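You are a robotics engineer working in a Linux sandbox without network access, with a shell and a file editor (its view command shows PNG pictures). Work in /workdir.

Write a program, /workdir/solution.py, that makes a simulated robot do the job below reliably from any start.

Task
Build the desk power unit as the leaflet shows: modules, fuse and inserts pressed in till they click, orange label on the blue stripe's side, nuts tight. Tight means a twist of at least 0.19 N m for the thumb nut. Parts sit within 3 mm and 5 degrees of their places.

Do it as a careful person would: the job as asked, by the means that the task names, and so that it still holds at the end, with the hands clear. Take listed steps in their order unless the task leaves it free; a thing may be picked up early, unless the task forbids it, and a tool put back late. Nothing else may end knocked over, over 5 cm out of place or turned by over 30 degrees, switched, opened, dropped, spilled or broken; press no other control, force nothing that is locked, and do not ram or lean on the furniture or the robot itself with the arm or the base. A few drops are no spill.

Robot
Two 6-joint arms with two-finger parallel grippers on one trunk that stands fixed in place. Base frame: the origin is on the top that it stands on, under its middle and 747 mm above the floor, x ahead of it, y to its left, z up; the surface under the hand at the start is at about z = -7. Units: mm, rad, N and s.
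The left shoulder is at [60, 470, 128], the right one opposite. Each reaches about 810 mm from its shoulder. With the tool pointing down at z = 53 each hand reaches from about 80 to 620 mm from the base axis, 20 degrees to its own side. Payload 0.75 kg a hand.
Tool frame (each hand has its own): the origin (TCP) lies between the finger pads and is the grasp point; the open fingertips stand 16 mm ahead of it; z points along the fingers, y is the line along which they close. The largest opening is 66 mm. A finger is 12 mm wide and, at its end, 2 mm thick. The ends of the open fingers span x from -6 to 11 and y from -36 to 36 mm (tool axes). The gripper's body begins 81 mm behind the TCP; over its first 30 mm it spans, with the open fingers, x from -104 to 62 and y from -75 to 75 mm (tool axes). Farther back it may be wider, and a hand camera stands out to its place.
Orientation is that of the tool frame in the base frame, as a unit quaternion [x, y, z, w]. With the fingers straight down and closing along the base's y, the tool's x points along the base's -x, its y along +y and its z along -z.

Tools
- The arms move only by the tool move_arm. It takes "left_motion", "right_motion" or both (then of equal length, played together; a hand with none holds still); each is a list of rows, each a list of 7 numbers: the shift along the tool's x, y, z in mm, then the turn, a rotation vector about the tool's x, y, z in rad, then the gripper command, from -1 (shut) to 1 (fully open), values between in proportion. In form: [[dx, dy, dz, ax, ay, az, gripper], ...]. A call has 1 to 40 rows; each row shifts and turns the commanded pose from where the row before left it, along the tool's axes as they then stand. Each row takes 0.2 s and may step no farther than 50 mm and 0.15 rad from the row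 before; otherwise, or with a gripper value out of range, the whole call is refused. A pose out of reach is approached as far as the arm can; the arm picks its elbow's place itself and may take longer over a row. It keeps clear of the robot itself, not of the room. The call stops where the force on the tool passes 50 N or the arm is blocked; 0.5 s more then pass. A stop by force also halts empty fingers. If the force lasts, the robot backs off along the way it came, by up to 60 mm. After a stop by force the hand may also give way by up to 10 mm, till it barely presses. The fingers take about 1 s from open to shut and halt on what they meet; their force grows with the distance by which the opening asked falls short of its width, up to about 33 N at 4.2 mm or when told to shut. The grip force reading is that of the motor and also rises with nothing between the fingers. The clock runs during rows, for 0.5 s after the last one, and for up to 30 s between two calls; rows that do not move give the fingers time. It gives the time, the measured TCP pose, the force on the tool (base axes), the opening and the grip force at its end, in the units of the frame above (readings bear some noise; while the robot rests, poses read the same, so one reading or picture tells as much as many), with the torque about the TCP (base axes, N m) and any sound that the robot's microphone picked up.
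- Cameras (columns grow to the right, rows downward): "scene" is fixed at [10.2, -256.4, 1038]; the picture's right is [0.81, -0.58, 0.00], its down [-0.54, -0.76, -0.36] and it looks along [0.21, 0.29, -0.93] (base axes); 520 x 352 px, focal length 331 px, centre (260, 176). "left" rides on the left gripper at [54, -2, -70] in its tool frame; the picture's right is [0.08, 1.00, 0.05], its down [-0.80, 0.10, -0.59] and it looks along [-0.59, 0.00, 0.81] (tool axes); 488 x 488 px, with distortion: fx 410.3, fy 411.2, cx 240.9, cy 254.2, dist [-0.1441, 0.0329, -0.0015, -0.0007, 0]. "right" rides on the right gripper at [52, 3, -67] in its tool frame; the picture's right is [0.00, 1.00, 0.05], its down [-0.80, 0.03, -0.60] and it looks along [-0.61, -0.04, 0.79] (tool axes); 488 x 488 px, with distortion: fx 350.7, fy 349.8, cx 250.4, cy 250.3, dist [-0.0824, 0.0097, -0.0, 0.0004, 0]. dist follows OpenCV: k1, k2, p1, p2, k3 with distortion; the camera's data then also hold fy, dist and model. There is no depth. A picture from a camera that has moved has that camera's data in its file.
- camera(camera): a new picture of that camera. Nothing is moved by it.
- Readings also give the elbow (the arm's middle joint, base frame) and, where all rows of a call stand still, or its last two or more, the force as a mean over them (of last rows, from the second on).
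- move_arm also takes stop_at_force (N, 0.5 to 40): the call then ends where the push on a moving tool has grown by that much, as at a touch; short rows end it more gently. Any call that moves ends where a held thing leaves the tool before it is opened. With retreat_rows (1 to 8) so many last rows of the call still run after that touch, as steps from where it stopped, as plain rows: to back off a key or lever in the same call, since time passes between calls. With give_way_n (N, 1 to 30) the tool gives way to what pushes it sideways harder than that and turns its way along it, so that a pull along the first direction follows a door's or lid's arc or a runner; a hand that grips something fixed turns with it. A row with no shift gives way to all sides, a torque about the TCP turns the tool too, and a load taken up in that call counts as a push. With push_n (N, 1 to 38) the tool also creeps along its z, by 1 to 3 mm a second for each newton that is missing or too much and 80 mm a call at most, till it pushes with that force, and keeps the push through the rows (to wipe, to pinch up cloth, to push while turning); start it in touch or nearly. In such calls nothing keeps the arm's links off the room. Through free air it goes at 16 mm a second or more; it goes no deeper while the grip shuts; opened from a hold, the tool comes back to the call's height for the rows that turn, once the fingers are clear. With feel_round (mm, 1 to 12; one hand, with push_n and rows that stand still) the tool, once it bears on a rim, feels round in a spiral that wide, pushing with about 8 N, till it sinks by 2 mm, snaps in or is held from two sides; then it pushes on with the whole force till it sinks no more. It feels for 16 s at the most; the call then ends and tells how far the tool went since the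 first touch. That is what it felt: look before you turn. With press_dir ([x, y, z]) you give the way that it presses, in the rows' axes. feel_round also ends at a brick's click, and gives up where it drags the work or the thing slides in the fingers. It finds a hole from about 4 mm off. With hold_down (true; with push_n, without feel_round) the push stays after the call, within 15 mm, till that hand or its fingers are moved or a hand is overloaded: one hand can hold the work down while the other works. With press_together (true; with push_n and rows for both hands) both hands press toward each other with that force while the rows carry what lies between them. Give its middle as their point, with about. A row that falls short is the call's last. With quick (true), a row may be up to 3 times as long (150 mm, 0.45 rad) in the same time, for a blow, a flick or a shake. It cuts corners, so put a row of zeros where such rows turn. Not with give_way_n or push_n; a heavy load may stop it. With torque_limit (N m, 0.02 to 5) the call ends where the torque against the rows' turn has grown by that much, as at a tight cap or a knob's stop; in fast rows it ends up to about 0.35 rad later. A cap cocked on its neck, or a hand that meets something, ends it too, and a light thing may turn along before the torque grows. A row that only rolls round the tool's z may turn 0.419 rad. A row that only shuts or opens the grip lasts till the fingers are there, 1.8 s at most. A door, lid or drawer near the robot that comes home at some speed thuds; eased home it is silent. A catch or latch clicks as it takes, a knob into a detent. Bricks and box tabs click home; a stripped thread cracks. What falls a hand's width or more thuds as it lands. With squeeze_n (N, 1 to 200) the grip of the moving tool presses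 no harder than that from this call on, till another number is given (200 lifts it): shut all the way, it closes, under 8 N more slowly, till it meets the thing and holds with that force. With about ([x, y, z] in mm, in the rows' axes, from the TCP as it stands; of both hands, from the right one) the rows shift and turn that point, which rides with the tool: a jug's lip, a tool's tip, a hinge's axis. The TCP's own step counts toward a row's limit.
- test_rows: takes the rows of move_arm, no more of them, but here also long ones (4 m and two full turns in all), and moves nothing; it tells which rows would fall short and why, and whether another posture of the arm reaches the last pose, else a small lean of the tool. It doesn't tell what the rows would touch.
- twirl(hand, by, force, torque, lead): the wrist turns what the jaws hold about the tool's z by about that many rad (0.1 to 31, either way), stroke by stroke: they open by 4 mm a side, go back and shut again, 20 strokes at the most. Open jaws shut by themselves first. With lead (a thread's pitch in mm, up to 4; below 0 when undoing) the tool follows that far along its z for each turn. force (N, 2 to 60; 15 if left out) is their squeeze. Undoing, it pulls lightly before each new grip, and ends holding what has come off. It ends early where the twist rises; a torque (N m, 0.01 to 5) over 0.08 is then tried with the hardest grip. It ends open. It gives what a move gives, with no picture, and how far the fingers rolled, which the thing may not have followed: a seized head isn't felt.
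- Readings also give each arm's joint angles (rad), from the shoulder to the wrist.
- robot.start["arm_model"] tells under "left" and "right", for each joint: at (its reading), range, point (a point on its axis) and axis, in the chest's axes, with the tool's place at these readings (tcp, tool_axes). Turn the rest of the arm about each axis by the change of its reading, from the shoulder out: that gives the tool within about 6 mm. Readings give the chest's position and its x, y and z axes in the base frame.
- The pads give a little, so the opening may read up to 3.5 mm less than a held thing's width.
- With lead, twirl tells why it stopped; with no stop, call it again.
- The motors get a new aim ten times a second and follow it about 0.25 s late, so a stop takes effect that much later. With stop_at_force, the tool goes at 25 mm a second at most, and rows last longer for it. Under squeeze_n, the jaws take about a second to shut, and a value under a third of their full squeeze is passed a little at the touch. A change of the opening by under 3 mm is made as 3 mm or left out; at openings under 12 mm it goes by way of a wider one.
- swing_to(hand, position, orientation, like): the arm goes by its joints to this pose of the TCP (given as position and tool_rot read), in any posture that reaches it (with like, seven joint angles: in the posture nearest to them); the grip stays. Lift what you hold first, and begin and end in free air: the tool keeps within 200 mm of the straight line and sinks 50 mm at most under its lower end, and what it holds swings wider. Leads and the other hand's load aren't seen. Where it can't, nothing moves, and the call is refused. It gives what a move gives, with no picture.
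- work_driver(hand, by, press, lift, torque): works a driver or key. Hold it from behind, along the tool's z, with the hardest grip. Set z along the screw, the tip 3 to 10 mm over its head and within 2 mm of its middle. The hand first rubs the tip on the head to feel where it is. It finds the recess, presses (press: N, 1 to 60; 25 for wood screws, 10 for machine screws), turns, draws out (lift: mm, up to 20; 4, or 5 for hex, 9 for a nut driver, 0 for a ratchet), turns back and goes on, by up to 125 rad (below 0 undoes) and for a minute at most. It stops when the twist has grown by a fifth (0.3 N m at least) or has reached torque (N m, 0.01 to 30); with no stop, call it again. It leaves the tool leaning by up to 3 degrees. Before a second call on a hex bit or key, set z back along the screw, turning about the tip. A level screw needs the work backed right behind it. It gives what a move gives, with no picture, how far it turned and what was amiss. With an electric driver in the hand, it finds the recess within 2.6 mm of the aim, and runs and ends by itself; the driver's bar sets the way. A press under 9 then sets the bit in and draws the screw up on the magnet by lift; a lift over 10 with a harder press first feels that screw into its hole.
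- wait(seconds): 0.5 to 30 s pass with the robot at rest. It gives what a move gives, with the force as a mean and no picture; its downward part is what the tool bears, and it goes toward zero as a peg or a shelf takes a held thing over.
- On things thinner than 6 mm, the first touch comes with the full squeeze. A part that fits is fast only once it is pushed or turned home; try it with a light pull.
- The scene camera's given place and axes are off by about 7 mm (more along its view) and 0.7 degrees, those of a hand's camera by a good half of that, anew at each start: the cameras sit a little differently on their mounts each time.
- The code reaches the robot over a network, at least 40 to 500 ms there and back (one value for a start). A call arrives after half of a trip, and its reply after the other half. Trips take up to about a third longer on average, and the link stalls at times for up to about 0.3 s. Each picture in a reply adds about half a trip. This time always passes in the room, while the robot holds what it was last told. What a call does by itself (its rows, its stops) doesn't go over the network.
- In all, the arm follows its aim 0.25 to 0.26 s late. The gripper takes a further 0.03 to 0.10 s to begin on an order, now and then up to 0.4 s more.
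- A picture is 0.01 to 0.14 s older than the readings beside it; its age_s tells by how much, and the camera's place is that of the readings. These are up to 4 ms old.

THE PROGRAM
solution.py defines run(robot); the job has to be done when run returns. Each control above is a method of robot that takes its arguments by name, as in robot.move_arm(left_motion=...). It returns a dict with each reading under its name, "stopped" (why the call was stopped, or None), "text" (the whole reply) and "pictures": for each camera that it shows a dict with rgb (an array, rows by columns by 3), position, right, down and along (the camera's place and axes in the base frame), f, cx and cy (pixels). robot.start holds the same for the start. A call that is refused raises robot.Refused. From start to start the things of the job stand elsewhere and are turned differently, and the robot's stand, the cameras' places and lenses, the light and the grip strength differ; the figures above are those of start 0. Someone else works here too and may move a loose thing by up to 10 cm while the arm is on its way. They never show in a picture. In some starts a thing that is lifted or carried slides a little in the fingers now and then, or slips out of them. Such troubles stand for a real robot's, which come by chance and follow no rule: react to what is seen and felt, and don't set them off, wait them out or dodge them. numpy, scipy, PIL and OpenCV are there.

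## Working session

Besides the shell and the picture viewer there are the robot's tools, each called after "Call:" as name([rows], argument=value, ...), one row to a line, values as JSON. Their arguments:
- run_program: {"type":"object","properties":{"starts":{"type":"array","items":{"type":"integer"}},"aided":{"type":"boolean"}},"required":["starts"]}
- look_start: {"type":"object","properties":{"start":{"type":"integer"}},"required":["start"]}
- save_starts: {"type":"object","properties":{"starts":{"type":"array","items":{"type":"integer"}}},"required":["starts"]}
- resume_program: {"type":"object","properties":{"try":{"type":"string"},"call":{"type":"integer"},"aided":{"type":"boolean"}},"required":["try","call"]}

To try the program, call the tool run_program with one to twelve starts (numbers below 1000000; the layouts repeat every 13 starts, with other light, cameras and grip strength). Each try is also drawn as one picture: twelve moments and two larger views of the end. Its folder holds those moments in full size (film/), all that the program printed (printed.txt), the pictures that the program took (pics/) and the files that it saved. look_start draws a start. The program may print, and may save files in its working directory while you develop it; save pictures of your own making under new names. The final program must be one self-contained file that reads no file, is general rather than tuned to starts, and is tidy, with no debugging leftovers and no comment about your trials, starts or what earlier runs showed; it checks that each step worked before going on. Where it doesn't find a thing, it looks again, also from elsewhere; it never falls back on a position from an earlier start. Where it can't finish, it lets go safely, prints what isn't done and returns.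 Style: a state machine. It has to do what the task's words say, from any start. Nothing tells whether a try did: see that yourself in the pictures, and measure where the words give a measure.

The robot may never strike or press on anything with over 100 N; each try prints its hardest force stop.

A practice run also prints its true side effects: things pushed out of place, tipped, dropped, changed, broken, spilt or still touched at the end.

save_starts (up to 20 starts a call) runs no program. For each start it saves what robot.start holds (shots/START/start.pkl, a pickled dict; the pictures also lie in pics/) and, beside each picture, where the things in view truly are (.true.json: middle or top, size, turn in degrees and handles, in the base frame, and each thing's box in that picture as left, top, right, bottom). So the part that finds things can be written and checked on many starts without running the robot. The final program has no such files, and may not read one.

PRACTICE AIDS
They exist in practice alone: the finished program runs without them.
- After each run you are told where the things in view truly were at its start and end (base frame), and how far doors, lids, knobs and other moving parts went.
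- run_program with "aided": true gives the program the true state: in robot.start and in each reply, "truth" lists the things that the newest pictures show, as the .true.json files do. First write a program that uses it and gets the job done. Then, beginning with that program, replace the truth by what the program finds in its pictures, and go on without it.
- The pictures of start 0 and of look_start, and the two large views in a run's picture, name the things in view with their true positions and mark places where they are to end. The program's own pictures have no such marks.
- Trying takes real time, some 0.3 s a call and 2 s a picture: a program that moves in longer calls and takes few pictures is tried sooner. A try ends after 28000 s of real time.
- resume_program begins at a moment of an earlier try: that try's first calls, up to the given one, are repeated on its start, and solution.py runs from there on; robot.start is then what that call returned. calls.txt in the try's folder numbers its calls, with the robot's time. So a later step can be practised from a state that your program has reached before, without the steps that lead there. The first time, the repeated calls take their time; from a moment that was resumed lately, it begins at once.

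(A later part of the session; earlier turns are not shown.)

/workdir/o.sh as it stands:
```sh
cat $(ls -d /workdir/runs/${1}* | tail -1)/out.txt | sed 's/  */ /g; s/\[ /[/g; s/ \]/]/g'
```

```bash
cd /workdir; sh o.sh | cut -c1-400
```

```text
[0.57 0.12 15.6] [0.4 -1. 12.46] [-1.2 -0.6 2.]
 feel #58 0.73/0.7/43 0.79/1.4/338 [0.29 -0.29 4.43] [-0.29 -0.16 4.35 0.4 0.62 0.24] [-0.36 -0.27 7.35] ['the right tool went since the first touch: [0.0, -0.9, -0.4]']
[([367.0, -23.0, 25.0], -91.0, 0), ([365.0, -180.0, 56.0], -6.0, 0)]
SAVED 457
['time: 877.7', 'fingers rolled: 3.997', 'strokes: 5'] 65.7 0.93 [367.9 -178.1 77.1] [2.16 1.62 -1.31] [([368.0, -23.0, 25.0], -91.0, 0), ([365.0, -180.0, 56.0], 98.0, 0)]
['time: 960.1', 'fingers rolled: 3.997', 'strokes: 5'] 66.0 0.95 [368.2 -179.1 64.8] [3.46 3.41 0.44] [([370.0, -22.0, 25.0], -90.0, 0), ([370.0, -180.0, 55.0], -129.0, 0)]
['time: 1016.2', 'fingers rolled: 3.997', 'strokes: 4'] 66.0 1.77 [369.4 -180.2 68.2] [5.29 4.32 0.63] [([369.0, -24.0, 25.0], -90.0, 0), ([368.0, -181.0, 54.0], -22.0, 0)]
['time: 1063.7', 'fingers rolled: 0.873', 'strokes: 1', 'stopped: the grip shut on nothing'] 41.2 2.79 [374.2 -178. 60.7] [2.17 0.06 -0.29] [([367.0, -24.0, 25.0], -91.0, 0), ([364.0, -181.0, 54.0], -75.0, 0)]
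```

```bash
cd /workdir && ls -la . src runs && wc -l src/*.py *.py
```

```text
.:
total 104
drwxr-xr-x 10 agent agent 4096 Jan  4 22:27 .
drwxr-xr-x 22 root  root  4096 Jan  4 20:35 ..
drwxr-xr-x  2 agent agent 4096 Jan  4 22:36 __pycache__
-rw-r--r--  1 agent agent  476 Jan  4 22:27 crop.py
-rw-r--r--  1 agent agent 4226 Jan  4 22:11 dev.py
-rw-r--r--  1 agent agent 5840 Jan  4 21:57 dims.py
-rw-r--r--  1 agent agent 2489 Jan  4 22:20 ex.py
-rw-r--r--  1 agent agent 6305 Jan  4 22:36 exp.py
-rw-r--r--  1 agent agent 1004 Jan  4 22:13 fake.py
-rw-r--r--  1 agent agent 1330 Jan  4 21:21 kin.py
-rw-r--r--  1 agent agent  932 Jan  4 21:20 mont.py
-rw-r--r--  1 agent agent   91 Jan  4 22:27 o.sh
drwxr-xr-x  3 agent agent 4096 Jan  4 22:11 old
drwxr-xr-x  2 agent agent 4096 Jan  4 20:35 pics
drwxr-xr-x 21 agent agent 4096 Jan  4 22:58 runs
drwxr-xr-x 42 agent agent 4096 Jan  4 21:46 shots
-rw-r--r--  1 agent agent 1114 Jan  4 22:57 solution.py
drwxr-xr-x  2 agent agent 4096 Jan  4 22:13 src
drwxr-xr-x  3 agent agent 4096 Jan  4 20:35 start0
-rw-r--r--  1 agent agent  798 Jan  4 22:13 util.py
drwxr-xr-x  2 agent agent 4096 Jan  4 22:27 v

runs:
total 84
drwxr-xr-x 21 agent agent 4096 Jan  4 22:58 .
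drwxr-xr-x 10 agent agent 4096 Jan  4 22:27 ..
drwxr-xr-x  3 agent agent 4096 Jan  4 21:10 002_start1
drwxr-xr-x  4 agent agent 4096 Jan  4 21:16 003_start0
drwxr-xr-x  4 agent agent 4096 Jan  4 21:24 004_start0
drwxr-xr-x  4 agent agent 4096 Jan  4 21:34 005_start0
drwxr-xr-x  4 agent agent 4096 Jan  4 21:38 006_start0
drwxr-xr-x  4 agent agent 4096 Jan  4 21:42 007_start10
drwxr-xr-x  4 agent agent 4096 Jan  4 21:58 009_start0
drwxr-xr-x  4 agent agent 4096 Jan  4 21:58 009_start1
drwxr-xr-x  4 agent agent 4096 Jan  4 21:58 009_start2
drwxr-xr-x  4 agent agent 4096 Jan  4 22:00 010_start0
drwxr-xr-x  4 agent agent 4096 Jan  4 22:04 011_start1
drwxr-xr-x  4 agent agent 4096 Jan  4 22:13 012_start0
drwxr-xr-x  4 agent agent 4096 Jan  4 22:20 013_start0
drwxr-xr-x  4 agent agent 4096 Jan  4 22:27 014_start0
drwxr-xr-x  4 agent agent 4096 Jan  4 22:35 015_start0
drwxr-xr-x  4 agent agent 4096 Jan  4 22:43 016_start0
drwxr-xr-x  4 agent agent 4096 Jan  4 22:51 017_start0
drwxr-xr-x  4 agent agent 4096 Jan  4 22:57 018_start0
drwxr-xr-x  4 agent agent 4096 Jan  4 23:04 019_start0

src:
total 64
drwxr-xr-x  2 agent agent  4096 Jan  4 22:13 .
drwxr-xr-x 10 agent agent  4096 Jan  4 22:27 ..
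-rw-r--r--  1 agent agent  1886 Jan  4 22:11 a_geometry.py
-rw-r--r--  1 agent agent  4969 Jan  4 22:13 b_shape.py
-rw-r--r--  1 agent agent  5345 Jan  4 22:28 c_parts.py
-rw-r--r--  1 agent agent 10286 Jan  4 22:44 d_picture.py
-rw-r--r--  1 agent agent 11658 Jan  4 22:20 e_arm.py
-rw-r--r--  1 agent agent  3270 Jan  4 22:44 f_world.py
-rw-r--r--  1 agent agent  7892 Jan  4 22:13 h_plan.py
   91 src/a_geometry.py
  104 src/b_shape.py
  119 src/c_parts.py
  179 src/d_picture.py
  235 src/e_arm.py
   73 src/f_world.py
  157 src/h_plan.py
    8 crop.py
   75 dev.py
   92 dims.py
   56 ex.py
   97 exp.py
   18 fake.py
   27 kin.py
   16 mont.py
   17 solution.py
   18 util.py
 1382 total
```

```bash
cd /workdir && cat src/a_geometry.py src/b_shape.py src/c_parts.py
```

```text
import functools
import itertools

import cv2
import numpy as np
from scipy.spatial.transform import Rotation

# --------------------------------------------------------------------------------------
# Geometry: a pose is a 4 x 4 matrix, lengths are in mm and angles in rad.
# --------------------------------------------------------------------------------------

DEG = np.pi / 180
X, Y, Z = np.eye(3)


def shift(x=0.0, y=0.0, z=0.0):
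    pose = np.eye(4)
    pose[:3, 3] = x, y, z
    return pose


def turn(vector):
    pose = np.eye(4)
    pose[:3, :3] = cv2.Rodrigues(np.asarray(vector, float))[0]
    return pose


def grow(scale):
    return np.diag([scale, scale, scale, 1.0])


def nudge(v):
    """The pose given by a shift and a rotation vector."""
    pose = turn(v[3:6])
    pose[:3, 3] = v[:3]
    return pose


def rotvec(pose):
    return Rotation.from_matrix(pose[:3, :3]).as_rotvec()


def unnudge(pose):
    return np.r_[pose[:3, 3], rotvec(pose)]


def inv(pose):
    return np.linalg.inv(pose)


def apply(pose, points):
    return np.asarray(points, float) @ pose[:3, :3].T + pose[:3, 3]


def place(pose):
    return pose[:3, 3].copy()


def upright(point, yaw):
    return shift(*point) @ turn(Z * yaw)


def bearing(v):
    return float(np.arctan2(v[1], v[0]))


def yaw_of(pose):
    return bearing(pose[:3, 0])


def wrap(angle, period=2 * np.pi):
    return (angle + period / 2) % period - period / 2


def norm(v):
    return np.linalg.norm(v, axis=-1)


def unit(v):
    return v / np.maximum(norm(v), 1e-9)[..., None]


def jacobian(function, x, step=1e-5):
    """The function's value at x and its slopes there."""
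    value = function(x)
    return value, np.stack([(function(x + d) - value) / step for d in np.eye(len(x)) * step], -1)


def sized(pose, scale):
    """The pose with its shift scaled."""
    return grow(scale) @ pose @ grow(1 / scale)
# --------------------------------------------------------------------------------------
# Shapes: the edges that a thing shows, and the solids that hide what is behind it.
# --------------------------------------------------------------------------------------


class Shape:
    """Edges are rows of start, end, the normals of the two faces, and which side is darker."""

    def __init__(self):
        self.edges = np.zeros((0, 13))
        self.boxes = []
        self.drums = []
        self.spots = []

    def paint(self, colour, *points):
        """Notes the colour that shows at these points."""
        self.spots += [(np.array(point, float), colour) for point in points]
        return self

    def edge(self, a, b, face=(0, 0, 0), other=(0, 0, 0), dark=0):
        self.edges = np.vstack([self.edges, [*a, *b, *face, *other, dark]])
        return self

    def outline(self, corners, face=Z, dark=0):
        """A figure on a face; dark is 1 where its inside is darker and -1 where lighter."""
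        for a, b in zip(corners, np.roll(corners, -1, 0)):
            self.edge(a, b, face, face, dark)
        return self

    def rectangle(self, x, y, z, width, depth, dark=0):
        signs = (-1, -1), (1, -1), (1, 1), (-1, 1)
        return self.outline([(x + i * width / 2, y + j * depth / 2, z) for i, j in signs], Z, dark)

    def circle(self, x, y, z, radius, dark=0):
        return self.outline(ring(16) * radius * 1.013 + (x, y, z), Z, dark)

    def box(self, x, y, width, depth, foot, top, seen=True, solid=True):
        middle = np.array([x, y, (foot + top) / 2])
        half = np.array([width, depth, top - foot]) / 2
        if solid:
            self.boxes.append((middle - half, middle + half))
        for (a, b, c), i, j in itertools.product(((X, Y, Z), (Y, Z, X), (Z, X, Y)), (-1, 1), (-1, 1)):
            if seen:
                corner = middle + (i * b + j * c) * half
                self.edge(corner - a * half, corner + a * half, i * b, j * c)
        return self

    def drum(self, x, y, radius, foot, top, rims=True):
        self.drums.append((x, y, radius, foot, top))
        spokes = ring(24)
        for a, b in zip(spokes, np.roll(spokes, -1, 0)):
            for z, face in ((foot, -Z), (top, Z)) if rims else ():
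                self.edge(a * radius * 1.009 + (x, y, z), b * radius * 1.009 + (x, y, z), face, unit(a + b))
        return self

    def joined(self, other, at):
        """This shape with another one set on it."""
        both = Shape()
        both.edges = np.vstack([self.edges, other.edges + np.r_[at, at, np.zeros(7)]])
        both.boxes = self.boxes + [(low + at, high + at) for low, high in other.boxes]
        both.drums = self.drums + [np.add(drum, (at[0], at[1], 0, at[2], at[2])) for drum in other.drums]
        both.spots = self.spots + [(point + at, colour) for point, colour in other.spots]
        return both

    def cloud(self):
        """Points spread through the solids."""
        grids = [list(itertools.product(*(np.linspace(a, b, 2 + int((b - a) / 14)) for a, b in zip(low, high))))
                 for low, high in self.boxes]
        rims = [ring(8) * radius + (x, y, z) for x, y, radius, *ends in self.drums for z in ends]
        return np.vstack(grids + rims)

    def edges_from(self, eye):
        """All edges, with the drums' sides as they show from the eye."""
        sides = []
        for x, y, radius, foot, top in self.drums:
            away = eye[:2] - (x, y)
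            spread = np.arccos(min(1.0, radius / norm(away)))
            for angle in (bearing(away) - spread, bearing(away) + spread):
                at = x + radius * np.cos(angle), y + radius * np.sin(angle)
                sides.append([*at, foot, *at, top, *np.zeros(7)])
        return np.vstack([self.edges, *sides])

    def hides(self, eye, points, margin):
        """Which points lie behind the solids, these being swollen by the margin."""
        ray = points - eye + 1e-9
        hidden = np.zeros(len(points), bool)
        for low, high in self.boxes:
            a, b = (low - margin - eye) / ray, (high + margin - eye) / ray
            hidden |= np.maximum(np.minimum(a, b).max(1), 0) < np.minimum(np.maximum(a, b).min(1), 1)
        for x, y, radius, foot, top in self.drums:
            off, flat = eye[:2] - (x, y), ray[:, :2]
            square = (flat ** 2).sum(1)
            nearest = -(flat @ off) / square
            half = np.sqrt(np.maximum(nearest ** 2 - (off @ off - (radius + margin) ** 2) / square, 0))
            a, b = (foot - margin - eye[2]) / ray[:, 2], (top + margin - eye[2]) / ray[:, 2]
            enter = np.maximum(np.maximum(np.minimum(a, b), nearest - half), 0)
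            hidden |= enter < np.minimum(np.minimum(np.maximum(a, b), nearest + half), 1)
        return hidden


def ring(count):
    angles = np.arange(count) * 2 * np.pi / count
    return np.stack([np.cos(angles), np.sin(angles), 0 * angles], 1)
# --------------------------------------------------------------------------------------
# The parts at their nominal size. A part's frame lies under its middle; once it is built in, its x runs
# along the trough, away from the cable gland, and the blue stripe is on the side of its -y.
# --------------------------------------------------------------------------------------

RIM, PITCH, STUD_X, STUD_TOP = 36.46, 45.29, 153.2, 64.0
PLATE_FOOT, PLATE_TOP, FRAME_TOP = 29.4, 42.2, 11.8


def corners(x, y, z):
    return [(i * x, j * y, z) for i in (-1, 1) for j in (-1, 1)]


def trough_shape():
    shape = Shape().box(0, 0, 338, 56.45, 0, RIM).box(-173.3, 0, 8.6, 30.8, 7.6, 29)
    for bay in range(6):
        shape.rectangle((bay - 2.5) * PITCH, 0, RIM, 40.2, 36.2)
    for x in (-STUD_X, STUD_X):
        shape.drum(x, 0, 3, RIM, STUD_TOP, rims=False)
    stripe = [(x, -28.23, z) for x, z in ((-165.5, 4.2), (165.5, 4.2), (165.5, 9.5), (-165.5, 9.5))]
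    return shape.outline(stripe, -Y, 1)


def module_shape(colour):
    shape = Shape().box(0, 0, 44.1, 44.1, PLATE_FOOT, PLATE_TOP).box(0, 0, 39.6, 35.8, 1, PLATE_FOOT)
    return shape.paint(colour, *corners(20, 18, PLATE_TOP))


def switch_shape():
    rocker = [(-8.95, -13.8, 46.7), (8.95, -13.8, 46.7), (8.95, 13.8, 44.1), (-8.95, 13.8, 44.1)]
    return module_shape("dark").outline(rocker).paint("red", *corners(4, 9, 45.4))


def fuse_module_shape():
    shape = module_shape("grey").rectangle(0, 0, PLATE_TOP, 8.3, 8.3, 1)
    return shape.paint("dark", *corners(1, 1, PLATE_TOP)).paint("grey", *corners(10, 10, PLATE_TOP))


def socket_shape():
    shape = module_shape("white").circle(0, 0, PLATE_TOP, 18.9).paint("white", (0, 7, 40.4), (0, -7, 40.4))
    shape.boxes[0][1][2] = 40.3
    for x in (-9.44, 9.44):
        shape.circle(x, 0, 40.4, 2.57, 1).paint("dark", (x, 0, 40.4))
    return shape


def data_shape():
    shape = module_shape("white").rectangle(0, -15.66, PLATE_TOP, 37.6, 8, 1)
    for x in (-10.68, 10.68):
        shape.rectangle(x, 3.19, PLATE_TOP, 14.76, 16.41, 1)
        shape.paint("dark", (x, 3.19, PLATE_TOP)).paint("orange", (x, -15.66, PLATE_TOP))
    return shape


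def charger_shape():
    shape = module_shape("dark").paint("blue", *corners(3.5, 8.97, PLATE_TOP)).paint("dark", (0, 0, PLATE_TOP))
    return shape.rectangle(0, 8.97, PLATE_TOP, 15.25, 7.83, -1).rectangle(0, -8.97, PLATE_TOP, 15.25, 7.83, -1)


def insert_shape():
    shape = Shape().box(0, 0, 16.93, 18.43, 18.1, 29.4).box(0, 0, 14.03, 15.93, 1.25, 18.1)
    shape.rectangle(0, -0.4, 29.4, 11, 6.6).rectangle(0, 4.5, 29.4, 3.7, 3, 1)
    return shape.paint("blue", *(ring(4) * (7.1, 8, 0) + Z * 6), *(ring(4) * (8.5, 9.3, 0) + Z * 24))


def carrier_shape():
    shape = Shape().drum(0, 0, 8.4, 18.5, 30.3).drum(0, 0, 4, 5, 18.5, rims=False)
    return shape.paint("red", *(ring(6) * 8.5 + Z * 24.4), (0, 0, 30.3))


def frame_shape():
    shape = Shape().box(0, 0, 338, 56.4, 0, FRAME_TOP, solid=False).rectangle(0, 0, FRAME_TOP, 272.7, 45.8)
    for side in (-1, 1):
        shape.box(side * 152.7, 0, 32.6, 56.4, 0, FRAME_TOP, seen=False)
        shape.box(0, side * 25.55, 338, 5.3, 0, FRAME_TOP, seen=False).circle(side * STUD_X, 0, FRAME_TOP, 3.33)
    return shape.paint("dark", *corners(150, 16, FRAME_TOP), *corners(50, 25.5, FRAME_TOP))


def nut_shape():
    shape = Shape().drum(0, 0, 12.8, 4.1, 13.7).drum(0, 0, 7, 0, 4.1, rims=False).circle(0, 0, 13.7, 3.2, 1)
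    return shape.paint("grey", *corners(6, 6, 13.7)).paint("dark", (0, 0, 13.7), (0, 0, 13.7))


def finger_shape(gap):
    shape = Shape()
    for side in (-1, 1):
        outline = np.array([(-18.47, 4.61, -30), (-1.94, 0, 15.64), (8.06, 0, 15.64), (8.06, 1.62, 15.64),
                            (13.14, 13.03, -10)])
        outline = (outline + Y * (gap / 2 - 0.1)) * (1, side, 1)
        for a, b in zip(outline, outline[1:]):
            shape.edge(a, b, dark=-side)
    return shape


class Kind:
    """period: the turn about its z after which it looks the same; head: the height at which it is gripped."""

    def __init__(self, name, shape, period, head, leans=()):
        self.name, self.shape, self.period, self.head = name, shape, period * DEG, head
        self.top, self.length = shape.edges[:, 2].max(), np.ptp(shape.edges[:, 0])
        self.faces = [np.eye(4)] + [self.lying(lean * DEG, spin * DEG) for lean, spin in leans]

    def lying(self, lean, spin):
        """Its pose over a point of the table when it is spun about its z and then tipped over."""
        pose = turn(Y * -lean) @ turn(Z * spin) @ shift(z=-self.top / 2)
        return shift(z=-apply(pose, self.shape.cloud)[:, 2].min()) @ pose


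TROUGH = Kind("socket trough", trough_shape(), 360, 0)
SWITCH = Kind("switch module", switch_shape(), 360, 37)
FUSE_MODULE = Kind("fuse module", fuse_module_shape(), 180, 37)
SOCKET = Kind("socket module", socket_shape(), 180, 37)
DATA = Kind("data module", data_shape(), 360, 37)
CHARGER = Kind("charger module", charger_shape(), 180, 37)
INSERT = Kind("network insert", insert_shape(), 360, 24, [(85, 0)])
CARRIER = Kind("fuse carrier", carrier_shape(), 30, 24.4, [(91, 0), (76, 0)])
FRAME = Kind("cover frame", frame_shape(), 180, 7)
NUT = Kind("thumb nut", nut_shape(), 30, 9)
KINDS = TROUGH, FRAME, SWITCH, FUSE_MODULE, SOCKET, DATA, CHARGER, INSERT, CARRIER, NUT
```

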